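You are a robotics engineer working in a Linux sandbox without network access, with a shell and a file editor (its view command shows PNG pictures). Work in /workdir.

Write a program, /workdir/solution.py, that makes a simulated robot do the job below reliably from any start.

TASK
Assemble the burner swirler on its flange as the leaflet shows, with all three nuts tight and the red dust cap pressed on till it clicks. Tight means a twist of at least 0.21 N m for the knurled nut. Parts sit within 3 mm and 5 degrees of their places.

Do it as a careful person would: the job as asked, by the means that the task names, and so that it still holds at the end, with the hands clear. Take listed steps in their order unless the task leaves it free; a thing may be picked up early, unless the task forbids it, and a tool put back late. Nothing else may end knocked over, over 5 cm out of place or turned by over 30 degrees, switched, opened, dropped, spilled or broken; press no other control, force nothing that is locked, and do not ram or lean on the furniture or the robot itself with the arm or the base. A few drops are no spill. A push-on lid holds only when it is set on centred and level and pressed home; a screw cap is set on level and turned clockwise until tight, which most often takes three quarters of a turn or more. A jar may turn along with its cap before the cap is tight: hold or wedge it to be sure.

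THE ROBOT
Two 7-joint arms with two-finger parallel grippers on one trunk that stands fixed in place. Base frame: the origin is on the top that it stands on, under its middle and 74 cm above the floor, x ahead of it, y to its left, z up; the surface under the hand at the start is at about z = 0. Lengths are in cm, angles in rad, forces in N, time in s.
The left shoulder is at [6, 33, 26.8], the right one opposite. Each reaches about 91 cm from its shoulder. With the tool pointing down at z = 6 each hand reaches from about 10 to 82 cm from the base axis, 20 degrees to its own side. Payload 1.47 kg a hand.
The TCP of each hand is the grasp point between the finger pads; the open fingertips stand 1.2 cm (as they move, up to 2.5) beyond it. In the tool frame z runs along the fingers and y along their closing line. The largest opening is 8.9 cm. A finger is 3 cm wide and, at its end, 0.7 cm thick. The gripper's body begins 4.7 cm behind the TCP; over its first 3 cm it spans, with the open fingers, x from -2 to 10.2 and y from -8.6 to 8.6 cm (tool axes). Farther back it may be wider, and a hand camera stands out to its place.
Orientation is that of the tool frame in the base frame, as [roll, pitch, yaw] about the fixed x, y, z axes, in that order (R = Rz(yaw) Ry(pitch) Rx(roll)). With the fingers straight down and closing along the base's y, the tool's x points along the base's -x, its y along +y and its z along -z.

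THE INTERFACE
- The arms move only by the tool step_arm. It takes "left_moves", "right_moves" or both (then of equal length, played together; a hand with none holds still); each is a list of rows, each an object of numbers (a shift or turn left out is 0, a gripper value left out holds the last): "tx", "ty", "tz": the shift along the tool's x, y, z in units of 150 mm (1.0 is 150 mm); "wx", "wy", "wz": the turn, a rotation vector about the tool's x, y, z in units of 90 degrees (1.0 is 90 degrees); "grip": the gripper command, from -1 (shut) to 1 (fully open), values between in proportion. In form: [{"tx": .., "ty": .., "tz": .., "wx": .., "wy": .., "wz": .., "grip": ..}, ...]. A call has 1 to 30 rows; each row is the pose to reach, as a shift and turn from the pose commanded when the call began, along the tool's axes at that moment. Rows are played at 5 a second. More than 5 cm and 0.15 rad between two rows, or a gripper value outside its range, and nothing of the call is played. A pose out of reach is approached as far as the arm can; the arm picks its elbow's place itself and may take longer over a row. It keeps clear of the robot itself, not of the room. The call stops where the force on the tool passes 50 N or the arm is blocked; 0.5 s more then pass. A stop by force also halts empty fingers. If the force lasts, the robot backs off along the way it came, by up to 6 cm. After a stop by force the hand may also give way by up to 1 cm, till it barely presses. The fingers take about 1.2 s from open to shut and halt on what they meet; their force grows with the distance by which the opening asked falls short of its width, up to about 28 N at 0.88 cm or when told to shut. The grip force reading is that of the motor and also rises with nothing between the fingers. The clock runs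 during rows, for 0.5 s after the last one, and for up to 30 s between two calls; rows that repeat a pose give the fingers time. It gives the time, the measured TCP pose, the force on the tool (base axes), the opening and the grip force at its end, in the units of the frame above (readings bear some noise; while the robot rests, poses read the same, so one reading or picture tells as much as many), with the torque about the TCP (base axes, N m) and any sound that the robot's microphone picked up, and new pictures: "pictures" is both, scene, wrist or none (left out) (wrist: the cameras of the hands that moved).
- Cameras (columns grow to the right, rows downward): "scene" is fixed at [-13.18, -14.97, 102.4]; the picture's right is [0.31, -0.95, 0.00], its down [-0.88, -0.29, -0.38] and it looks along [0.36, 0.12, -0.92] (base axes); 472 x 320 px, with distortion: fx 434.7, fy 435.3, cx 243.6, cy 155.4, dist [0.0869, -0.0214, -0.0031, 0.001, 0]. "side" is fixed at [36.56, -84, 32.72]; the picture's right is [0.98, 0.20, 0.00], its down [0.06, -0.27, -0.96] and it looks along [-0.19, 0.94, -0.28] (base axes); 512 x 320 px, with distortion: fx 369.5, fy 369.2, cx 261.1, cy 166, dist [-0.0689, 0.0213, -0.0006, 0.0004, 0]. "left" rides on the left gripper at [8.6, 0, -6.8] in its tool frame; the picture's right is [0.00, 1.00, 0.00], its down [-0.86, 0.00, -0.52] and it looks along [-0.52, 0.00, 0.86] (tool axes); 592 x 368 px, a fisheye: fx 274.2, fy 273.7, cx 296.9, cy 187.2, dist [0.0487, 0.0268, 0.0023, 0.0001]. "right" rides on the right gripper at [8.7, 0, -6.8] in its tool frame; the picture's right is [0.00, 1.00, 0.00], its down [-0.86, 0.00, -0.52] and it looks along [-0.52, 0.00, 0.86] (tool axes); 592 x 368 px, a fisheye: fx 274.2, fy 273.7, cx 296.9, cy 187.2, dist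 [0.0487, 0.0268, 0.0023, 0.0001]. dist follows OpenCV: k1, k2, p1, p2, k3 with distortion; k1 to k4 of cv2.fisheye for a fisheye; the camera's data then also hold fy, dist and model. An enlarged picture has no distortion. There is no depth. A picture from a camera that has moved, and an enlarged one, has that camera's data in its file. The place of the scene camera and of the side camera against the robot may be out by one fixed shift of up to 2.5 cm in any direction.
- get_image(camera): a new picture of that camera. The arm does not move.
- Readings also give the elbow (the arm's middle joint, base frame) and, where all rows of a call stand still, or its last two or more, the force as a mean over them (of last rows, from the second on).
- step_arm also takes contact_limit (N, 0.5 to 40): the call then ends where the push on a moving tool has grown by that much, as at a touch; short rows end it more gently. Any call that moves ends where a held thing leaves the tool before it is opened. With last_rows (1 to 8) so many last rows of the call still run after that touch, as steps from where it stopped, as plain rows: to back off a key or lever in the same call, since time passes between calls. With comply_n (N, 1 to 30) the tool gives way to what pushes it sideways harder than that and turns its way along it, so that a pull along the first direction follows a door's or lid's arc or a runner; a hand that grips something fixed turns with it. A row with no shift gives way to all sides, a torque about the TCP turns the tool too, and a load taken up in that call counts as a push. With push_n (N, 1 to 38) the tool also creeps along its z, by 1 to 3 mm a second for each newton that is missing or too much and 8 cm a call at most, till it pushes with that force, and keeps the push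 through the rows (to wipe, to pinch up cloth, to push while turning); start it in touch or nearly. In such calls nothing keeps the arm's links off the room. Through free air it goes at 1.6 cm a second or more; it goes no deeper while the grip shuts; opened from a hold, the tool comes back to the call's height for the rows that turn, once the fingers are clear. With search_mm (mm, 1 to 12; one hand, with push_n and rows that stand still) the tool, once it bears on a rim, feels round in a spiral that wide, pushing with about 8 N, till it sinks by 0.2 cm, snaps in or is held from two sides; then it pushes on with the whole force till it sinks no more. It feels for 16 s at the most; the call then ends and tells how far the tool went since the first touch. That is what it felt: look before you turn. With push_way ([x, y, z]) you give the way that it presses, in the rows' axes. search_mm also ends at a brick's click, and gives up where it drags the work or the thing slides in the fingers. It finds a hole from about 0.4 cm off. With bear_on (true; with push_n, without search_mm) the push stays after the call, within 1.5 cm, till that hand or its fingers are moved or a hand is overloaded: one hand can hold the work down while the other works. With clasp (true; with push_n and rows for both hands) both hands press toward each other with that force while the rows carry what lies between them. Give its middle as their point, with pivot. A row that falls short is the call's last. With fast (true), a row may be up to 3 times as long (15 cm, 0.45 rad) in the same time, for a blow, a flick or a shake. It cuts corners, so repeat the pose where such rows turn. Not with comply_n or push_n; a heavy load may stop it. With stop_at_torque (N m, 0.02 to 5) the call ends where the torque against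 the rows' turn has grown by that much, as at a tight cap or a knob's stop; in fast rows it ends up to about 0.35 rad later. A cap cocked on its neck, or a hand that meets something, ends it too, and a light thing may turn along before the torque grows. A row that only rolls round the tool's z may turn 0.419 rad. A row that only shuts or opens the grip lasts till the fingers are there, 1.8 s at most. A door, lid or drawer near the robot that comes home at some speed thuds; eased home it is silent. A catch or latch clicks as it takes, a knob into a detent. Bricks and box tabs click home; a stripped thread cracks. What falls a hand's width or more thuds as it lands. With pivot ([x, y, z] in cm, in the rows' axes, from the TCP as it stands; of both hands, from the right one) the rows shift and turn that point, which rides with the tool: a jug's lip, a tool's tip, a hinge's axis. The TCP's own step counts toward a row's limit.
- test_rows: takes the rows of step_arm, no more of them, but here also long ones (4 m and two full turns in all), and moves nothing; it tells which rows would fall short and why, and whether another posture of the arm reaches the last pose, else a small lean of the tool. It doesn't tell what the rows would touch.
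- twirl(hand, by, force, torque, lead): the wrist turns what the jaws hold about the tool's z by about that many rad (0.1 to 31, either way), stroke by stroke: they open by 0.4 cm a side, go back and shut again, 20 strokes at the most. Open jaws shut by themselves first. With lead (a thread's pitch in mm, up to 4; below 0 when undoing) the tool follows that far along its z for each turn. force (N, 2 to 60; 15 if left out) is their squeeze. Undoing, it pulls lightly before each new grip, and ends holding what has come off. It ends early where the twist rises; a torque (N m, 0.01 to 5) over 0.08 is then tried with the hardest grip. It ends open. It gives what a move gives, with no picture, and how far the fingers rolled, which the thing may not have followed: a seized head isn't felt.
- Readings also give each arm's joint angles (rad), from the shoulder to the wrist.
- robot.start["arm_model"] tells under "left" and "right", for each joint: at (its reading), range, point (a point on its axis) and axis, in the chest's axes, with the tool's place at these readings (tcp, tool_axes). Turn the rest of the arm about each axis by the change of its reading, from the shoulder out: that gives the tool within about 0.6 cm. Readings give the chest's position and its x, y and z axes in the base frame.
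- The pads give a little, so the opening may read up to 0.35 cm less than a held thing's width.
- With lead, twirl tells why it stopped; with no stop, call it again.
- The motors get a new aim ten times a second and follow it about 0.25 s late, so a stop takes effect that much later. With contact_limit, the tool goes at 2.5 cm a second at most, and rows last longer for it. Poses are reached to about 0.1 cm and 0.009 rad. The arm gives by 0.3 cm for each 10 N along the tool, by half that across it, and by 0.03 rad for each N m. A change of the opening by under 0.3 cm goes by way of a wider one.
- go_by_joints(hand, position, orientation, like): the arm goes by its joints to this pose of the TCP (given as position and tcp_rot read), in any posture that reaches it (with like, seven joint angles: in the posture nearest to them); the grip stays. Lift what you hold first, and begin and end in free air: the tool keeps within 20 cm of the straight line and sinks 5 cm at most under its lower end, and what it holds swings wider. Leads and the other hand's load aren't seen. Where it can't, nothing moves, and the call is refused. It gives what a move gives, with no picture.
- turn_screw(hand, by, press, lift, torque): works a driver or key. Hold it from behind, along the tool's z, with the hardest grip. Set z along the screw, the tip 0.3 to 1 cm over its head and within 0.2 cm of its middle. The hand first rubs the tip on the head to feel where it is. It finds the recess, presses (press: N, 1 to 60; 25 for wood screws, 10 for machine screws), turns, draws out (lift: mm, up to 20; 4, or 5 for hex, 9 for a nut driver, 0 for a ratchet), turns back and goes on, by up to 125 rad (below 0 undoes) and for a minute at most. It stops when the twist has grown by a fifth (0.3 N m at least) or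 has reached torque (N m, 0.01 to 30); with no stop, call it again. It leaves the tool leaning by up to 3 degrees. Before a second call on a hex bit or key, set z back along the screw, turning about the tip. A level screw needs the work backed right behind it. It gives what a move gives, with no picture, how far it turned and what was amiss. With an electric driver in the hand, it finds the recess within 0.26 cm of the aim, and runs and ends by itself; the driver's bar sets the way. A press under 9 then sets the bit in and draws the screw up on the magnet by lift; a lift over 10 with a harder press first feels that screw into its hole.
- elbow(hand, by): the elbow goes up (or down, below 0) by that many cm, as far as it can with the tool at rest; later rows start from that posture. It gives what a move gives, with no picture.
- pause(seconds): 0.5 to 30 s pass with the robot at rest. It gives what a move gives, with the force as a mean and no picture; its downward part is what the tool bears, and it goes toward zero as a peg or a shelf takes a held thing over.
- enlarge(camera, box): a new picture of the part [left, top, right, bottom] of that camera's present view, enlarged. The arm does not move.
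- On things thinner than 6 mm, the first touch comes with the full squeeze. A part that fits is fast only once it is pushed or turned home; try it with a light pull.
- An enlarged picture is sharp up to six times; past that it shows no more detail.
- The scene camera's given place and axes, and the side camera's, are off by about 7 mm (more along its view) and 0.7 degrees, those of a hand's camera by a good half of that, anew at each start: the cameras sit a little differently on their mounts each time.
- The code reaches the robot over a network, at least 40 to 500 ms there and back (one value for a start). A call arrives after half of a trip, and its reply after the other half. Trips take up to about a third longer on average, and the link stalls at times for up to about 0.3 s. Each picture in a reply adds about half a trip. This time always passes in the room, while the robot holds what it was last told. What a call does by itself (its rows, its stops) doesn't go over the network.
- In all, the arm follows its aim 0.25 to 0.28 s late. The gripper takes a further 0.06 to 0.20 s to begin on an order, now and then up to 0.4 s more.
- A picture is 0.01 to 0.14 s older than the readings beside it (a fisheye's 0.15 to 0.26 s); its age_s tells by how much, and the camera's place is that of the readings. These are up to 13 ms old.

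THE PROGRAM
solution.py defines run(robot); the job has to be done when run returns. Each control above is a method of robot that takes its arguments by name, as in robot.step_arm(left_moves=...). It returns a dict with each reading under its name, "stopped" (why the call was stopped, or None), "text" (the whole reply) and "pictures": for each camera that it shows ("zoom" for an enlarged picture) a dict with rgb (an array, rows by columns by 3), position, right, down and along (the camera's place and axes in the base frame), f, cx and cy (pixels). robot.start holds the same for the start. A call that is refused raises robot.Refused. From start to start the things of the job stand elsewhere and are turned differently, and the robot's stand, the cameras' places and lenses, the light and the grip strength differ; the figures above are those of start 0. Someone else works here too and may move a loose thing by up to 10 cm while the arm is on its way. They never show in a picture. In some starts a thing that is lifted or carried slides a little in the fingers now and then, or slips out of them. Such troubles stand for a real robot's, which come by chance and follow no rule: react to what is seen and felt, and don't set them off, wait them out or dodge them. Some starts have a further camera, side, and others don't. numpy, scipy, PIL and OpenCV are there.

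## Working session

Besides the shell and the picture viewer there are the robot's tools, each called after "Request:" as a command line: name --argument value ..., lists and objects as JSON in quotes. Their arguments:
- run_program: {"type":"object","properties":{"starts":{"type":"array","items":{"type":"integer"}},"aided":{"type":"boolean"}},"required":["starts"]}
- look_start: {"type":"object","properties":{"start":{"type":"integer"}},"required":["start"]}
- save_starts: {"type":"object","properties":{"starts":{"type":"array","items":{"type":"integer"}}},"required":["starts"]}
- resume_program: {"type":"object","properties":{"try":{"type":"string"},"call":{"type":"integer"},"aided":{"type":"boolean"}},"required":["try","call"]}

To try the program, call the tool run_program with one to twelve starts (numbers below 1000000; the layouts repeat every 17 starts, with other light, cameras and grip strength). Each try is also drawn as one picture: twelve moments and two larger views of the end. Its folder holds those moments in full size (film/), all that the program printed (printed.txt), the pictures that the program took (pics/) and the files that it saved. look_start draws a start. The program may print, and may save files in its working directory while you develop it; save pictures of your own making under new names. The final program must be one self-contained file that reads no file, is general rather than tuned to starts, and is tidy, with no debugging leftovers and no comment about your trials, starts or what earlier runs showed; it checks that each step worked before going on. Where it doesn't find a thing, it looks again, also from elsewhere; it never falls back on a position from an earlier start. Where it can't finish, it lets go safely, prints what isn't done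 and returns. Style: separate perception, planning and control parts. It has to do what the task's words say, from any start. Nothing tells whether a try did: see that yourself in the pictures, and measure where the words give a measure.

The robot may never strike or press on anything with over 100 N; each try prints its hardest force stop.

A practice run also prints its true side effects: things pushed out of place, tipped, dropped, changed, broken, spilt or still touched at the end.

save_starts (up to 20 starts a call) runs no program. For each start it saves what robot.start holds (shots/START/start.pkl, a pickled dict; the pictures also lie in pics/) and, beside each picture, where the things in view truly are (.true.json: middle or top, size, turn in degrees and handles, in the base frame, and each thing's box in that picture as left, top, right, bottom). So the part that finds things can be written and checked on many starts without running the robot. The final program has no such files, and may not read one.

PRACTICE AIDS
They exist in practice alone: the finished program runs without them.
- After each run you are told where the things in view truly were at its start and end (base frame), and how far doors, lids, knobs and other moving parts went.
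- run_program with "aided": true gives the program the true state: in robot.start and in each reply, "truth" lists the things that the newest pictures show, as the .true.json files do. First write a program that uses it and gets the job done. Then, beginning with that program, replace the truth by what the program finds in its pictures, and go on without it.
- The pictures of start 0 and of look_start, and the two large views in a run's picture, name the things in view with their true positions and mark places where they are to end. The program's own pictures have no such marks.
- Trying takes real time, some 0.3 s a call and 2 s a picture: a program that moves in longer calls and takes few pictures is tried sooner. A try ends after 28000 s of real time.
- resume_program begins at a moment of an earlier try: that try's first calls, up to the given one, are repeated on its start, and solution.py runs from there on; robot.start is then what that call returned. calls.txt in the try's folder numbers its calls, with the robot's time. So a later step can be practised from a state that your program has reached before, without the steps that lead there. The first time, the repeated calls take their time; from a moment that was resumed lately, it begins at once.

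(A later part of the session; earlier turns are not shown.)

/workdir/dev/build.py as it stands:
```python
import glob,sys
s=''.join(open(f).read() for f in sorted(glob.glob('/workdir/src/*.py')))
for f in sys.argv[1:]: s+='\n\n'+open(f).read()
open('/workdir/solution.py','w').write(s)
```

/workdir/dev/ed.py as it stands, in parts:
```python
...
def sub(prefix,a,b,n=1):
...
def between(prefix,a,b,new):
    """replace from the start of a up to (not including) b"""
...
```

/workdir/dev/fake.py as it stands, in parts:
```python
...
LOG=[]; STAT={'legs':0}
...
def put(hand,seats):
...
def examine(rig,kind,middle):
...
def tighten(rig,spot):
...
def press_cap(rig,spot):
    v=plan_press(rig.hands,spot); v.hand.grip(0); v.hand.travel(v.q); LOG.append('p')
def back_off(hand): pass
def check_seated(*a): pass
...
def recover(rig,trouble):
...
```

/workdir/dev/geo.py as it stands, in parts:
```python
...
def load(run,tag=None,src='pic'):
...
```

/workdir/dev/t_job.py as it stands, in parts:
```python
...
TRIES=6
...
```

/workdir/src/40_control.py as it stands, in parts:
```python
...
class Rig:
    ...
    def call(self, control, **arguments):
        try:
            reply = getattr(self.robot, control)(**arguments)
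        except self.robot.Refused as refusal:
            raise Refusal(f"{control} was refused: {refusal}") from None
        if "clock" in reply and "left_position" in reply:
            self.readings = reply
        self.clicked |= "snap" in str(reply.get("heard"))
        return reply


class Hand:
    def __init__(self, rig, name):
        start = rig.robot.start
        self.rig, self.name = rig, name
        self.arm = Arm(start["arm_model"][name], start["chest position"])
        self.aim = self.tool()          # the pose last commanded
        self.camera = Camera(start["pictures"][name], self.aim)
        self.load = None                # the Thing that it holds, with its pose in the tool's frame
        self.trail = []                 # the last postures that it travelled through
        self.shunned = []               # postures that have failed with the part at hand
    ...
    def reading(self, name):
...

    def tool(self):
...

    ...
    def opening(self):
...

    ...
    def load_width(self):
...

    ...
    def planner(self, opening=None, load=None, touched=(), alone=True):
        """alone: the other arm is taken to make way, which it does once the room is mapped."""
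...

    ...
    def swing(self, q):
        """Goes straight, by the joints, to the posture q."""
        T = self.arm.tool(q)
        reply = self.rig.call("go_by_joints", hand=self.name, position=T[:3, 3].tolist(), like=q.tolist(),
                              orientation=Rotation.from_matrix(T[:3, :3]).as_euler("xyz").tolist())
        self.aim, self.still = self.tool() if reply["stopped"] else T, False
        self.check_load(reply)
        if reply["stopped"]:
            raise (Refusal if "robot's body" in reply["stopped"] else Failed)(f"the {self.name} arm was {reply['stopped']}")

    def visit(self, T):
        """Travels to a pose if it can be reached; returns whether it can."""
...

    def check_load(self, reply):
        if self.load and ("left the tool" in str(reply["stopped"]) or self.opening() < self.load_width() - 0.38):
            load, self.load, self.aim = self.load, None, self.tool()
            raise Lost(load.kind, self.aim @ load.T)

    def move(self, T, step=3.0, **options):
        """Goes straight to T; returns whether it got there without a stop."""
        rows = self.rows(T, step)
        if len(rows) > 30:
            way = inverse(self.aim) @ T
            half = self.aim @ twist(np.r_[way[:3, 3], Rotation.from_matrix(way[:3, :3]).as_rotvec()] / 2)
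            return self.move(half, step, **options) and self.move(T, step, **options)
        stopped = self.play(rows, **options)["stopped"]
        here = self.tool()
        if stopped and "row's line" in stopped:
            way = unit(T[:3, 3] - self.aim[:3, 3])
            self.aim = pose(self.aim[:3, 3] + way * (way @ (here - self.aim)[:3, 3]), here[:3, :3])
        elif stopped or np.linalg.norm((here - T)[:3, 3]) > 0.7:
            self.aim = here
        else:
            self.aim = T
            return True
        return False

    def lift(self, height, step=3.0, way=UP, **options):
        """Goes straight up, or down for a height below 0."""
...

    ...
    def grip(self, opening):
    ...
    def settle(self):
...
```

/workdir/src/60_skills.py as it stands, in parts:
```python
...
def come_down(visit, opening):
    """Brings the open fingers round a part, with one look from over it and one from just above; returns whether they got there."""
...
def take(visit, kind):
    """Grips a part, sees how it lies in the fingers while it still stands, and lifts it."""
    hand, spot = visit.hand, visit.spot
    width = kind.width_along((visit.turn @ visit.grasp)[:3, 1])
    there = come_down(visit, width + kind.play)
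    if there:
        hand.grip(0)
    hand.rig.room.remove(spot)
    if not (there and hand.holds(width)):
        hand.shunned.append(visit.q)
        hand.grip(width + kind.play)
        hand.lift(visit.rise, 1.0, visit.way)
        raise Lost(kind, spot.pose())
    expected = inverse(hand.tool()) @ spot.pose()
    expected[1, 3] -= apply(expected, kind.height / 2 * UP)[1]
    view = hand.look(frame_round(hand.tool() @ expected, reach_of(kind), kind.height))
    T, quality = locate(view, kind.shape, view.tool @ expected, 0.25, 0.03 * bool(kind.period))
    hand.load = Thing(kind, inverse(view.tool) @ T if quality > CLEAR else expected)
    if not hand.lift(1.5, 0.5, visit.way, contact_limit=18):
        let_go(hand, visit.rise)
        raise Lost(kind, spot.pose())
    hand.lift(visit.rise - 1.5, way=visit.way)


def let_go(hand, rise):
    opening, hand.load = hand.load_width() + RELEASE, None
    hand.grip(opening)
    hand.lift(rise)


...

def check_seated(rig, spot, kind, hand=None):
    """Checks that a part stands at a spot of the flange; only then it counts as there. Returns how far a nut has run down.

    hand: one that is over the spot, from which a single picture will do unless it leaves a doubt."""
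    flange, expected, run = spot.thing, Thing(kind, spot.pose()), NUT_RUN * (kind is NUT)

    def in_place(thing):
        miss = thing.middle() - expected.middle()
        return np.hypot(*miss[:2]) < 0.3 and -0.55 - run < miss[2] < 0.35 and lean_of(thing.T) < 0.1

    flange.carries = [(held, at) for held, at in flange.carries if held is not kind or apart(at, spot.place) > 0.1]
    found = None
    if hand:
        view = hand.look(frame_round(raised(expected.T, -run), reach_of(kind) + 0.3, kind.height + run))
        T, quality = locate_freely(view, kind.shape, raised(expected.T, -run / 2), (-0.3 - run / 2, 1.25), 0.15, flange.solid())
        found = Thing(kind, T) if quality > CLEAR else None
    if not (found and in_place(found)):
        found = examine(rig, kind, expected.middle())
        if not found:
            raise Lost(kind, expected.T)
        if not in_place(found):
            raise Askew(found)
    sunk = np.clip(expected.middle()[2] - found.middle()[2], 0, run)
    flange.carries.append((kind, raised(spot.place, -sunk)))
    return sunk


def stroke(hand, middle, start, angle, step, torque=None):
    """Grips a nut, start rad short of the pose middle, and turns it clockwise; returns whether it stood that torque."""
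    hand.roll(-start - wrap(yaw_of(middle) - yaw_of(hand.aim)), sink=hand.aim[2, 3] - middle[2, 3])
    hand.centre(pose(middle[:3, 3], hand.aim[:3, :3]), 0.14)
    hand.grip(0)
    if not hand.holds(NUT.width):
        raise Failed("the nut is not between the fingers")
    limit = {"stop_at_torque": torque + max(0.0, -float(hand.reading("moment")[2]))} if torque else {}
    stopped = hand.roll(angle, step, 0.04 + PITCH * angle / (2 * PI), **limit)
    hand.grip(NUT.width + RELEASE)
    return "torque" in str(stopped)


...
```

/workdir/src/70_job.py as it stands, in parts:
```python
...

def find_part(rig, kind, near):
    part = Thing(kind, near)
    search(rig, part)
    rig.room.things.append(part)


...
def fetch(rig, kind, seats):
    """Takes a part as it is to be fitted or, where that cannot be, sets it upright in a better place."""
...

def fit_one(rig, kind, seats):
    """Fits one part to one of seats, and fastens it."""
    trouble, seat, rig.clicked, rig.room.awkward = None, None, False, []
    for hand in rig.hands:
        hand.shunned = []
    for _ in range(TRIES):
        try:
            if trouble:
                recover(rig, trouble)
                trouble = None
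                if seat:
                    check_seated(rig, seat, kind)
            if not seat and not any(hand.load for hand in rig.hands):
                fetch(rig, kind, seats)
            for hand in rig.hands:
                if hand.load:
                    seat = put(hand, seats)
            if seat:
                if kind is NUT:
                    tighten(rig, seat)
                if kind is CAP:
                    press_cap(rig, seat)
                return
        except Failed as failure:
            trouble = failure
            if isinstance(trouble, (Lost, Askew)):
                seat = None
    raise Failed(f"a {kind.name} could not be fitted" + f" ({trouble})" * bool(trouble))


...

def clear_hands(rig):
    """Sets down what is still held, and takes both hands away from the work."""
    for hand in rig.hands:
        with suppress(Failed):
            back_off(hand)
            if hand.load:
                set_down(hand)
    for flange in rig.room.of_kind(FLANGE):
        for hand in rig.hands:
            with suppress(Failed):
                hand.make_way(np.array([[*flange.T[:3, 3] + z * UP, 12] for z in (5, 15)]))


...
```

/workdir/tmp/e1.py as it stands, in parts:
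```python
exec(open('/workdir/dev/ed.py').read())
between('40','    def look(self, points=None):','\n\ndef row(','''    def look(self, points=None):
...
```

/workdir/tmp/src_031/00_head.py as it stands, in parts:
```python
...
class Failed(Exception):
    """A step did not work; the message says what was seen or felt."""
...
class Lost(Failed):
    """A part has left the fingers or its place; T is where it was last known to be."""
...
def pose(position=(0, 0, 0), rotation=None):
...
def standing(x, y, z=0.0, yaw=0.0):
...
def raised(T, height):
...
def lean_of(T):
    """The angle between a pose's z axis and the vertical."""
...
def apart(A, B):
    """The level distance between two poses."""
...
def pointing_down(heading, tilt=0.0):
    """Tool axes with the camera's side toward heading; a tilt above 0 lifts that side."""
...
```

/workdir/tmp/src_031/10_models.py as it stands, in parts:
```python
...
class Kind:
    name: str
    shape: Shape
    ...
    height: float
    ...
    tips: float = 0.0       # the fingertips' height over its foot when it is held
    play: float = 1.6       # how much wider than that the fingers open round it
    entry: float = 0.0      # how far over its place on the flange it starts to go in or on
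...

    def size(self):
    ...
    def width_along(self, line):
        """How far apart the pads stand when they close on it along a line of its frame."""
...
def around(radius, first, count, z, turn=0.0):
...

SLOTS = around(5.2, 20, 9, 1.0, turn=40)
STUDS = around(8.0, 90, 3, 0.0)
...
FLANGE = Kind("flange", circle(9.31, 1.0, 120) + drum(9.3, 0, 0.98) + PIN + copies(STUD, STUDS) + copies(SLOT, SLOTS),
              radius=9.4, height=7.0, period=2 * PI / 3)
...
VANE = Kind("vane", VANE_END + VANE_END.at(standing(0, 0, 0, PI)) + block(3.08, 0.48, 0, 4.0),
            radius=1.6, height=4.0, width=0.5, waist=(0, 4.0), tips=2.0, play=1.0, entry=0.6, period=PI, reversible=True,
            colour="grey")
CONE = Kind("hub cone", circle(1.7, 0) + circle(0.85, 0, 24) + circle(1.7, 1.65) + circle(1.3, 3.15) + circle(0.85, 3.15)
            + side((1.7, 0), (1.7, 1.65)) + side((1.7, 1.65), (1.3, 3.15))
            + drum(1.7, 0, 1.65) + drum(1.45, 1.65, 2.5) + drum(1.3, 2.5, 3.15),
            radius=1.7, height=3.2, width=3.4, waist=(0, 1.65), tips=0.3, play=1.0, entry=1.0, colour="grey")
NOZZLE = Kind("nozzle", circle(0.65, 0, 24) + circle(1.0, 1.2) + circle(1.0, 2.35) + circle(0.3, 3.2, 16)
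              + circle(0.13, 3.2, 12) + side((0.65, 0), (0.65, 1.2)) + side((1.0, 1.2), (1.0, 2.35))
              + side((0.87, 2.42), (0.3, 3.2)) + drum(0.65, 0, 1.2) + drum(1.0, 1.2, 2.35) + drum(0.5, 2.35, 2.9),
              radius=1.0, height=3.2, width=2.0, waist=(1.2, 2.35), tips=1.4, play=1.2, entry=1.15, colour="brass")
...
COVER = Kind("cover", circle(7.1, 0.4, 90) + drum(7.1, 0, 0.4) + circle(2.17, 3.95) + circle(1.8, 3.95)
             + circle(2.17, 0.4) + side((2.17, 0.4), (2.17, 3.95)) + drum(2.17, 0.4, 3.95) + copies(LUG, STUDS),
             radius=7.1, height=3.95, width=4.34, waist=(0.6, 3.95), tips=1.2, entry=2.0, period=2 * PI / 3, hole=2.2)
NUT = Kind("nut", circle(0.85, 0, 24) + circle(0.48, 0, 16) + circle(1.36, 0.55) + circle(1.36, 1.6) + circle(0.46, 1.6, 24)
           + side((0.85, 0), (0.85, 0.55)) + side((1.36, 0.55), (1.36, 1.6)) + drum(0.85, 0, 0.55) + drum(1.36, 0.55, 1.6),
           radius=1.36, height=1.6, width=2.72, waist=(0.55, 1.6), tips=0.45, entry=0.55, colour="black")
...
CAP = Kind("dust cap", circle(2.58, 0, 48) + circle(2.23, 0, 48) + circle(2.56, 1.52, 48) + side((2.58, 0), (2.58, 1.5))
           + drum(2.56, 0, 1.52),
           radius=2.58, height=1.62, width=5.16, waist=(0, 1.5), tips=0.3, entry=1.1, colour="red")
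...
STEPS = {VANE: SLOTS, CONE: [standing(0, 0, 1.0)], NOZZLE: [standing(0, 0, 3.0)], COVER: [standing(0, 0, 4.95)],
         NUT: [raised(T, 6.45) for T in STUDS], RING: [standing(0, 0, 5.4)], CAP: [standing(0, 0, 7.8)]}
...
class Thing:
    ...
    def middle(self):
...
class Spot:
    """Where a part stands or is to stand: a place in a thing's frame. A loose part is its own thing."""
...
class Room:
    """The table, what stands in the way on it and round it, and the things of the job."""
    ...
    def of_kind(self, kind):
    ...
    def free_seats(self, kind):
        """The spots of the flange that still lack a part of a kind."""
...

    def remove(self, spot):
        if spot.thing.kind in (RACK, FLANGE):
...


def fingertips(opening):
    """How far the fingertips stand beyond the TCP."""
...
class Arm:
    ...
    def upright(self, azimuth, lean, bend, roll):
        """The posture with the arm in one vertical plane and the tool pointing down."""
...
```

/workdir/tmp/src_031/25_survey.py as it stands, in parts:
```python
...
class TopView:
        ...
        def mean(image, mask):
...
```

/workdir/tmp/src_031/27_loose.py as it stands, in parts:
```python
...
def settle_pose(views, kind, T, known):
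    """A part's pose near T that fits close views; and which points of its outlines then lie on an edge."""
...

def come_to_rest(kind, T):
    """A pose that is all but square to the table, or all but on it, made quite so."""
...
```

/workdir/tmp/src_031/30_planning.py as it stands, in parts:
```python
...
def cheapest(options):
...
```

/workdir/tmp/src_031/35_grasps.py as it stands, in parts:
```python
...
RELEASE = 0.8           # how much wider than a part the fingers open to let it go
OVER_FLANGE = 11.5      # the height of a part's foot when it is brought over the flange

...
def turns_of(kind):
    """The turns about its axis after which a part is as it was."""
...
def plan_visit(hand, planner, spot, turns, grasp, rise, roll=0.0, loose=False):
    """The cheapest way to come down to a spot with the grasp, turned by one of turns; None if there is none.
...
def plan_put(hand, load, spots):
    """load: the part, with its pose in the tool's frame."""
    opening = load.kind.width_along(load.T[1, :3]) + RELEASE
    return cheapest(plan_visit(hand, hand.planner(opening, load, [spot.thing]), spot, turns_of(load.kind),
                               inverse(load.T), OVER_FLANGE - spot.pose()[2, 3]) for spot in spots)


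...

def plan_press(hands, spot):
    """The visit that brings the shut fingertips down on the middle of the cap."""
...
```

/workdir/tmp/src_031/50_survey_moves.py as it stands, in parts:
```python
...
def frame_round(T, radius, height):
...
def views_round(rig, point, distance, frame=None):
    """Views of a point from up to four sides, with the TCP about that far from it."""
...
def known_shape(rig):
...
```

View /workdir/tmp/a.png

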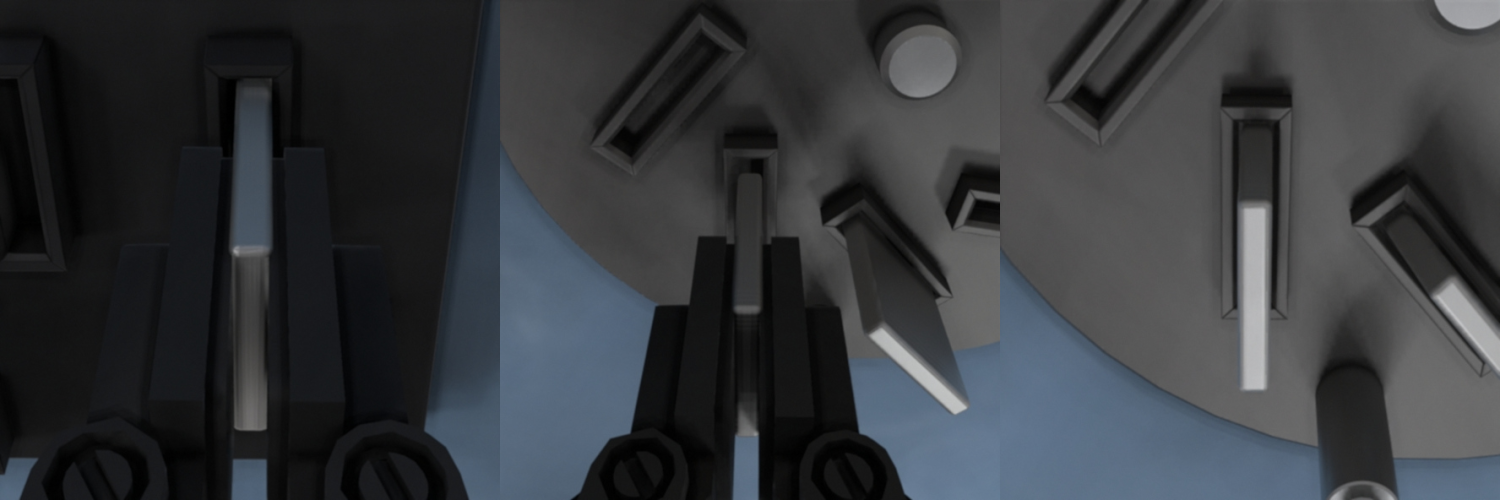

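```bash
cd /workdir; cp -r src tmp/src_032; cat > tmp/e2.py <<'E'
exec(open('/workdir/dev/ed.py').read())
sub('10','SLOTS = around(5.2, 20, 9, 1.0, turn=40)','SLOTS = around(5.2, 60, 9, 1.0, turn=40)')
sub('10','# how much wider than that the fingers open round it','# how much wider than that the fingers open round it; on the flange, half as much')
sub('10','''    def remove(self, spot):''','''    def next_step(self):
        return next((kind for kind in STEPS if self.free_seats(kind)), None)

    def remove(self, spot):''')
sub('27','''def come_to_rest(kind, T):''','''def doubtful_vanes(views, flange, known):
    """The places of those vanes on the flange that are in sight, and that the views do not show standing upright."""
    fits = [(place, *settle_pose(views, VANE, flange.T @ place, known)) for kind, place in flange.carries if kind is VANE]
    return [place for place, T, hits in fits if len(hits) > 60 and (hits.mean() < 0.7 or lean_of(T) > 0.05)]


def come_to_rest(kind, T):''')
sub('35','''OVER_FLANGE = 11.5 ''','''PINCH = 2.3             # the opening that takes in the top of a vane that leans in its slot
OVER_FLANGE = 11.5 ''')
sub('35','load.kind.width_along(load.T[1, :3]) + RELEASE\n    return cheapest','load.kind.width_along(load.T[1, :3]) + load.kind.play / 2\n    return cheapest')
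sub('35','''def plan_press(hands, spot):''','''def plan_pinch(hands, spot):
    """The visit that brings the fingertips round a vane's top near its inner end, clear of its neighbours and the studs."""
    inner = Spot(spot.thing, spot.place @ standing(-0.8, 0))
    grasp = pose((0, 0, VANE.height - 0.65 + fingertips(PINCH)), pointing_down(0))
    return cheapest(plan_visit(hand, hand.planner(PINCH, touched=[spot.thing]), inner, turns_of(VANE), grasp, 6.5) for hand in hands)


def plan_press(hands, spot):''')
between('40','    def check_load(self, reply):','    def move(self, T','')
sub('40','self.check_load(reply)','self.rig.check_loads(reply)',2)
sub('40','''        return reply


class Hand:''','''        return reply

    def check_loads(self, reply):
        for hand in self.hands:
            if hand.load and ("left the tool" in str(reply["stopped"]) or hand.opening() < hand.load_width() - 0.38):
                load, hand.load = hand.load, None
                for each in self.hands:
                    each.aim = each.tool()
                raise Lost(load.kind, hand.aim @ load.T)


class Hand:''')
sub('60','''def let_go(hand, rise):
    opening, hand.load = hand.load_width() + RELEASE, None
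    hand.grip(opening)
    hand.lift(rise)
''','''def let_go(hand, rise, gap=RELEASE):
    opening, hand.load = hand.load_width() + gap, None
    hand.grip(opening)
    hand.lift(rise)


def back_off(hand):
    """Takes a hand that is down among the parts straight up, clear of them."""
    if not hand.load and hand.opening() < 8 and hand.reading("finger_force") > 5:
        hand.grip(hand.opening() + RELEASE)
    if hand.aim[2, 3] < OVER_FLANGE + 3:
        hand.lift(min(OVER_FLANGE + 4 - hand.aim[2, 3], 7), 1.5)
''')
between('70','def back_off(hand):','def find_part','')
sub('60','''    let_go(hand, visit.rise)
    check_seated(hand.rig''','''    let_go(hand, visit.rise, kind.play / 2)
    check_seated(hand.rig''')
sub('60','''def check_seated(rig''','''def right_vane(rig, spot):
    """Tries to stand a vane that leans in its slot upright, by pinching its top."""
    if visit := plan_pinch(rig.hands, spot):
        with suppress(Missing, NoWay):
            if come_down(visit, PINCH):
                visit.hand.grip(0)
                visit.hand.grip(VANE.width + VANE.play)
        back_off(visit.hand)


def check_seated(rig''')
sub('60','and lean_of(thing.T) < 0.1\n','and lean_of(thing.T) < (0.07 if kind is VANE else 0.1)\n')
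sub('60','''        found = examine(rig, kind, expected.middle())
        if not found:''','''        found = examine(rig, kind, expected.middle())
        if kind is VANE and found and 0.07 <= lean_of(found.T) < 0.22 and apart(found.T, expected.T) < 0.4:
            right_vane(rig, spot)
            found = examine(rig, kind, expected.middle())
        if not found:''')
sub('60','''def stroke(hand''','''def check_vanes(rig):
    """Sees from all round that the vanes still stand upright: a touch tips one, and it stays so."""
    flange = rig.room.of_kind(FLANGE)[0]
    views = views_round(rig, flange.middle(), 15, frame_round(raised(flange.T, 1.0), 7.3, VANE.height))
    for place in doubtful_vanes(views, flange, known_shape(rig)) if views else ():
        check_seated(rig, Spot(flange, place), VANE)


def stroke(hand''')
between('70','def fit_one(','def clear_hands','''def fit_one(rig, kind):
    """Fits one part and fastens it, unless an earlier step turns out to have come undone.

    The vanes go in slot by slot, anticlockwise: that leaves the fingers the most room."""
    seats = rig.room.free_seats(kind)[:1 if kind is VANE else None]
    trouble, seat, rig.clicked, rig.room.awkward = None, None, False, []
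    for hand in rig.hands:
        hand.shunned = []
    for _ in range(TRIES):
        try:
            if trouble:
                recover(rig, trouble)
                trouble = None
                if seat:
                    check_seated(rig, seat, kind)
            if not seat and not any(hand.load for hand in rig.hands):
                if rig.room.next_step() is not kind:
                    return
                if kind in (CONE, NOZZLE, COVER):
                    check_vanes(rig)
                fetch(rig, kind, seats)
            for hand in rig.hands:
                if hand.load:
                    seat = put(hand, seats)
            if seat:
                if kind is NUT:
                    tighten(rig, seat)
                if kind is CAP:
                    press_cap(rig, seat)
                return
        except Failed as failure:
            trouble = failure
            if isinstance(trouble, (Lost, Askew)):
                seat = None
    raise Failed(f"a {kind.name} could not be fitted" + f" ({trouble})" * bool(trouble))


def assemble(rig):
    for _ in range(2 * sum(map(len, STEPS.values()))):
        if not (kind := rig.room.next_step()):
            return
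        fit_one(rig, kind)
    raise Failed("the vanes do not stay in their slots")


''')
E
python3 tmp/e2.py; grep -n "def standing" -A4 src/00_head.py; grep -n "def apart" -A4 src/00_head.py; sed -n 40,60p dev/fake.py; cat dev/t_job.py
```

```text
94:def standing(x, y, z=0.0, yaw=0.0):
95-    return pose((x, y, z), about(2, yaw))
96-
97-
98-def twist(v):
133:def apart(A, B):
134-    """The level distance between two poses."""
135-    return np.linalg.norm(A[:2, 3] - B[:2, 3])
136-
137-
_rec=recover
def recover(rig,trouble):
    import io,contextlib
    LOG.append('!'+str(trouble)[:22]+'!')
    with contextlib.redirect_stdout(io.StringIO()): _rec(rig,trouble)
def layout_trace(n):
    for f in sorted(glob.glob('/workdir/runs/*/trace.pkl'),reverse=True):
        if int(f.split('start')[1].split('/')[0])%17==n:
            d=pickle.load(open(f,'rb')); d.pop('log')
            if d['states'] and len(d['states'][0]['things'])>=10 and 'failed' not in d['states'][0]: return d
def plan_view(rig,marks=(),scale=4.5,size=(620,700)):
    room=rig.room; ys,xs=np.mgrid[:size[0],:size[1]]; P=np.stack([85-ys/scale,85-xs/scale,0*xs+1.],-1); im=np.full(size+(3,),255,np.uint8)
    p=apply(inverse(room.table),P); im[(p[...,:2]>0).all(-1)&(p[...,:2]<room.size).all(-1)]=(200,220,245)
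    im[room.distance(P+20*UP)<-.7]=(190,190,190); im[room.distance(P)<-.7]=(120,120,120)
    px=lambda q:(int((85-q[1])*scale),int((85-q[0])*scale))
    for t in room.things+rig.feet:
        for q in apply(t.T,t.shape().points)[::2] if len(t.shape().points) else apply(t.T,circle(t.kind.radius,0).points): cv2.circle(im,px(q),0,(200,0,0) if t.kind is CAP else (0,0,0),-1)
    for balls,col in marks:
        for b in balls: cv2.circle(im,px(b),int(b[3]*scale),col,1)
    return im
exec(open('/workdir/dev/fake.py').read())
TRIES=6
for n in map(int,sys.argv[1:]):
    d=layout_trace(n)
    if not d: print(n,'no state'); continue
    rig=rig_of(d); t0=time.time(); out=''; STAT['legs']=0
    for kind in STEPS:
        LOG.clear()
        try:
            while seats:=rig.room.free_seats(kind): fit_one(rig,kind,seats)
        except Failed as e: LOG.append('FAIL')
        out+=' | '+' '.join(LOG).replace(' >','>')
        for h in rig.hands: h.load=None
    print(n,out.replace('l0> ','').replace('r0> ',''),'legs',STAT['legs'],'%.0fs'%(time.time()-t0),flush=True)
```

```bash
cd /workdir; export OMP_NUM_THREADS=1; cat >> dev/fake.py <<'E'
def check_vanes(rig):
    flange=rig.room.of_kind(FLANGE)[0]; n=len(views_round(rig,flange.middle(),15))
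    if n<4: LOG.append('cv%d'%n)
    if rig.room.next_step() is COVER:
        P=[plan_pinch(rig.hands,Spot(flange,p)) for p in SLOTS]; LOG.append('pinch['+','.join('-' if not v else '%.0f'%v.cost for v in P)+']')
E
sed -i 's/while seats:=rig.room.free_seats(kind): fit_one(rig,kind,seats)/while rig.room.next_step() is kind: fit_one(rig,kind)/' dev/t_job.py; (python3 dev/t_job.py 0 1 2 3 4 5 6 7 8 > tmp/j1.txt 2>&1 &  python3 dev/t_job.py 9 10 11 12 13 14 15 16 > tmp/j2.txt 2>&1; wait); cat tmp/j1.txt tmp/j2.txt | cut -c1-260
```

```text
0  | r0c3> r0c3> r0c4>c3 r0c5>c4 r-12c3> l-12c3>c4 r-20c5> l-28c3> l-28c3>c3 | l0c3> | l12c3> | pinch[1,2,2,2,2,4,1,1,1] l0c3> | l0c4> tl1.6 r0c4> tr1.6 r-27/c9 _r-27(46,-44) L0 r0>c3 tr1.2 | l-28c7> | l0c4> p legs 103 55s
1  | | | | pinch[1,1,1,1,1,1,1,1,1] | l0c3> tl1.6 l0c5> tl1.6 r0c5> tr1.6 | | r0c3> p legs 65 25s
2  | l-12> l-12> l0c3>c3 l0c3> l0c3> r0c4> l-12> l-12> l-12c3> | l-20c5> | l-20> | pinch[2,3,2,1,1,1,1,1,2] | tl1.6 l0c3> tl1.6 l-35/c4 _l-35(25,-5) L0 l0>c3 tl1.6 | | p legs 69 34s
3  | l0>c3 l0>c3 l0c3> l0c3> l0c3> | | l-28c3> | pinch[2,2,2,1,1,1,1,1,1] | tl1.6 tr1.6 l0c3>c3 tl1.6 | l-12c4> | p legs 58 16s
4  | l0>c3 l-12> l-12> l0c3>c3 l0c4>c3 l-12> l-12c3> l-12c3> l-12c3> | l0>c3 | | pinch[2,3,3,3,2,1,1,1,1] l0c3> | tl1.6 tl1.6 l0>c3 tl1.6 | l0c3> | l0c3> p legs 51 19s
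5  | l-12> l0c3> l0c4> l0c4> l0c4> l-12c3> l-12c3> l-12c3> l-12c3> | | | pinch[2,2,1,1,1,1,1,1,2] | tl1.6 l0c3> tl1.6 r0c3> tr1.6 | l-20> | l-12c4 _l-12(25,-8) L0 p legs 64 31s
6  | | l0c5> | | pinch[1,1,1,1,1,1,1,1,1] | r0c3> tr1.6 r-28c3> tr1.6 r48/c8 _r48(24,-2) L0 tr1.6 | | l0c5> p legs 74 31s
7  | l0c4>c3 l-12> l-12c3> r0c5> r0c5> l-12c4> l-20c4> l-35 _l-35(44,-13) L0 r0>c3 l-28> | l0>c3 | | pinch[3,2,1,1,1,2,3,3,3] | l0c3> tl1.6 l-12c4> tl1.6 r55c4 _r55(47,-22) L0 r0>c3 tr1.6 | l0c3> | l0c3> p legs 87 69s
8  | | | | pinch[1,1,1,1,1,1,1,1,1] | l0c3> tl1.6 r0c4> tr1.6 r-28c5> tr1.6 | | r0c3> p legs 75 26s
9  | l0>c3 l0>c3 l0>c3 l0>c3 | | | pinch[2,3,3,2,1,1,1,1,1] | tl1.6 l0c3> tl1.6 l0c4>c3 tl1.6 | | l-28c5> p legs 57 18s
10  | | | | pinch[1,1,1,1,1,1,1,1,1] | l0c3> tl1.6 l0c3> tl1.6 l40 _l40(44,51) L0 tl1.6 | | r0c4> p legs 68 28s
11  | | | l0c3> | pinch[1,1,1,1,1,1,1,1,1] | l0c3> tl1.6 l0c4> tl1.6 r-12c3> tr1.6 | l-12c4> | l0c5> p legs 66 20s
12  | r0c3>c3 r0c3> l-12> l-12c3> l-12c3> l-20c3> l-20c3> l-20c4> l-28> | | | pinch[2,1,1,1,1,1,2,2,2] | tr1.6 l0c3> tl1.6 l-12c4> tl1.6 | | l0c4> p legs 68 18s
13  | | | | pinch[1,1,1,1,1,1,1,1,1] | l0c3> tl1.6 l0c3> tl1.6 r0c3> tr1.6 | l-20> | r0c3> p legs 73 27s
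14  | l-12> l-12>c3 l-12>c4 l0c4>c4 l-12> l-12> l-12c3> l-12c3> l-12c3> | l0>c3 | l0>c3 | pinch[3,3,3,3,3,2,2,2,3] l0c4>c3 | tl1.6 tl1.6 r0>c4 tr1.2 | l-20c4> | l-20c6> p legs 57 32s
15  | | l0c3> | | pinch[1,1,1,1,1,1,1,1,1] | tl1.6 tr1.6 r0c3> tr1.6 | | p legs 58 16s
16  | l0>c3 l0>c3 l0>c3 | | r0c3> | pinch[1,2,2,2,1,1,1,1,1] l0c3> | l0c4> tl1.6 r-12c3> tr1.6 r-36/c7> tr1.6 | | l0c3> p legs 78 37s
```

```bash
cd /workdir; cat > dev/f_tip.py <<'E'
_cv=check_vanes; _done=[]
def check_vanes(rig):
    if not _done:
        _done.append(1); flange=rig.room.of_kind(FLANGE)[0]; rng=np.random.default_rng(int(abs(flange.T[0,3])*1000))
        for k,sign in ((rng.choice([1,4,7]),-1),(rng.choice([0,3,6]),1),(rng.choice([2,5,8]),rng.choice([-1,1]))):
            v=plan_pinch(rig.hands,Spot(flange,SLOTS[k]))
            if v and come_down(v,2.0):
                y=(flange.T@SLOTS[k])[:3,1]*sign; h=v.hand; h.grip(1.3)
                h.lift(0.9,0.2,y); h.settle(); h.lift(6.5)
    _cv(rig)
_ns=Room.next_step
Room.next_step=lambda s:None if _ns(s) is NUT else _ns(s)
E
python3 dev/build.py dev/f_tip.py dev/f_trace.py
```

```text
(no output)
```

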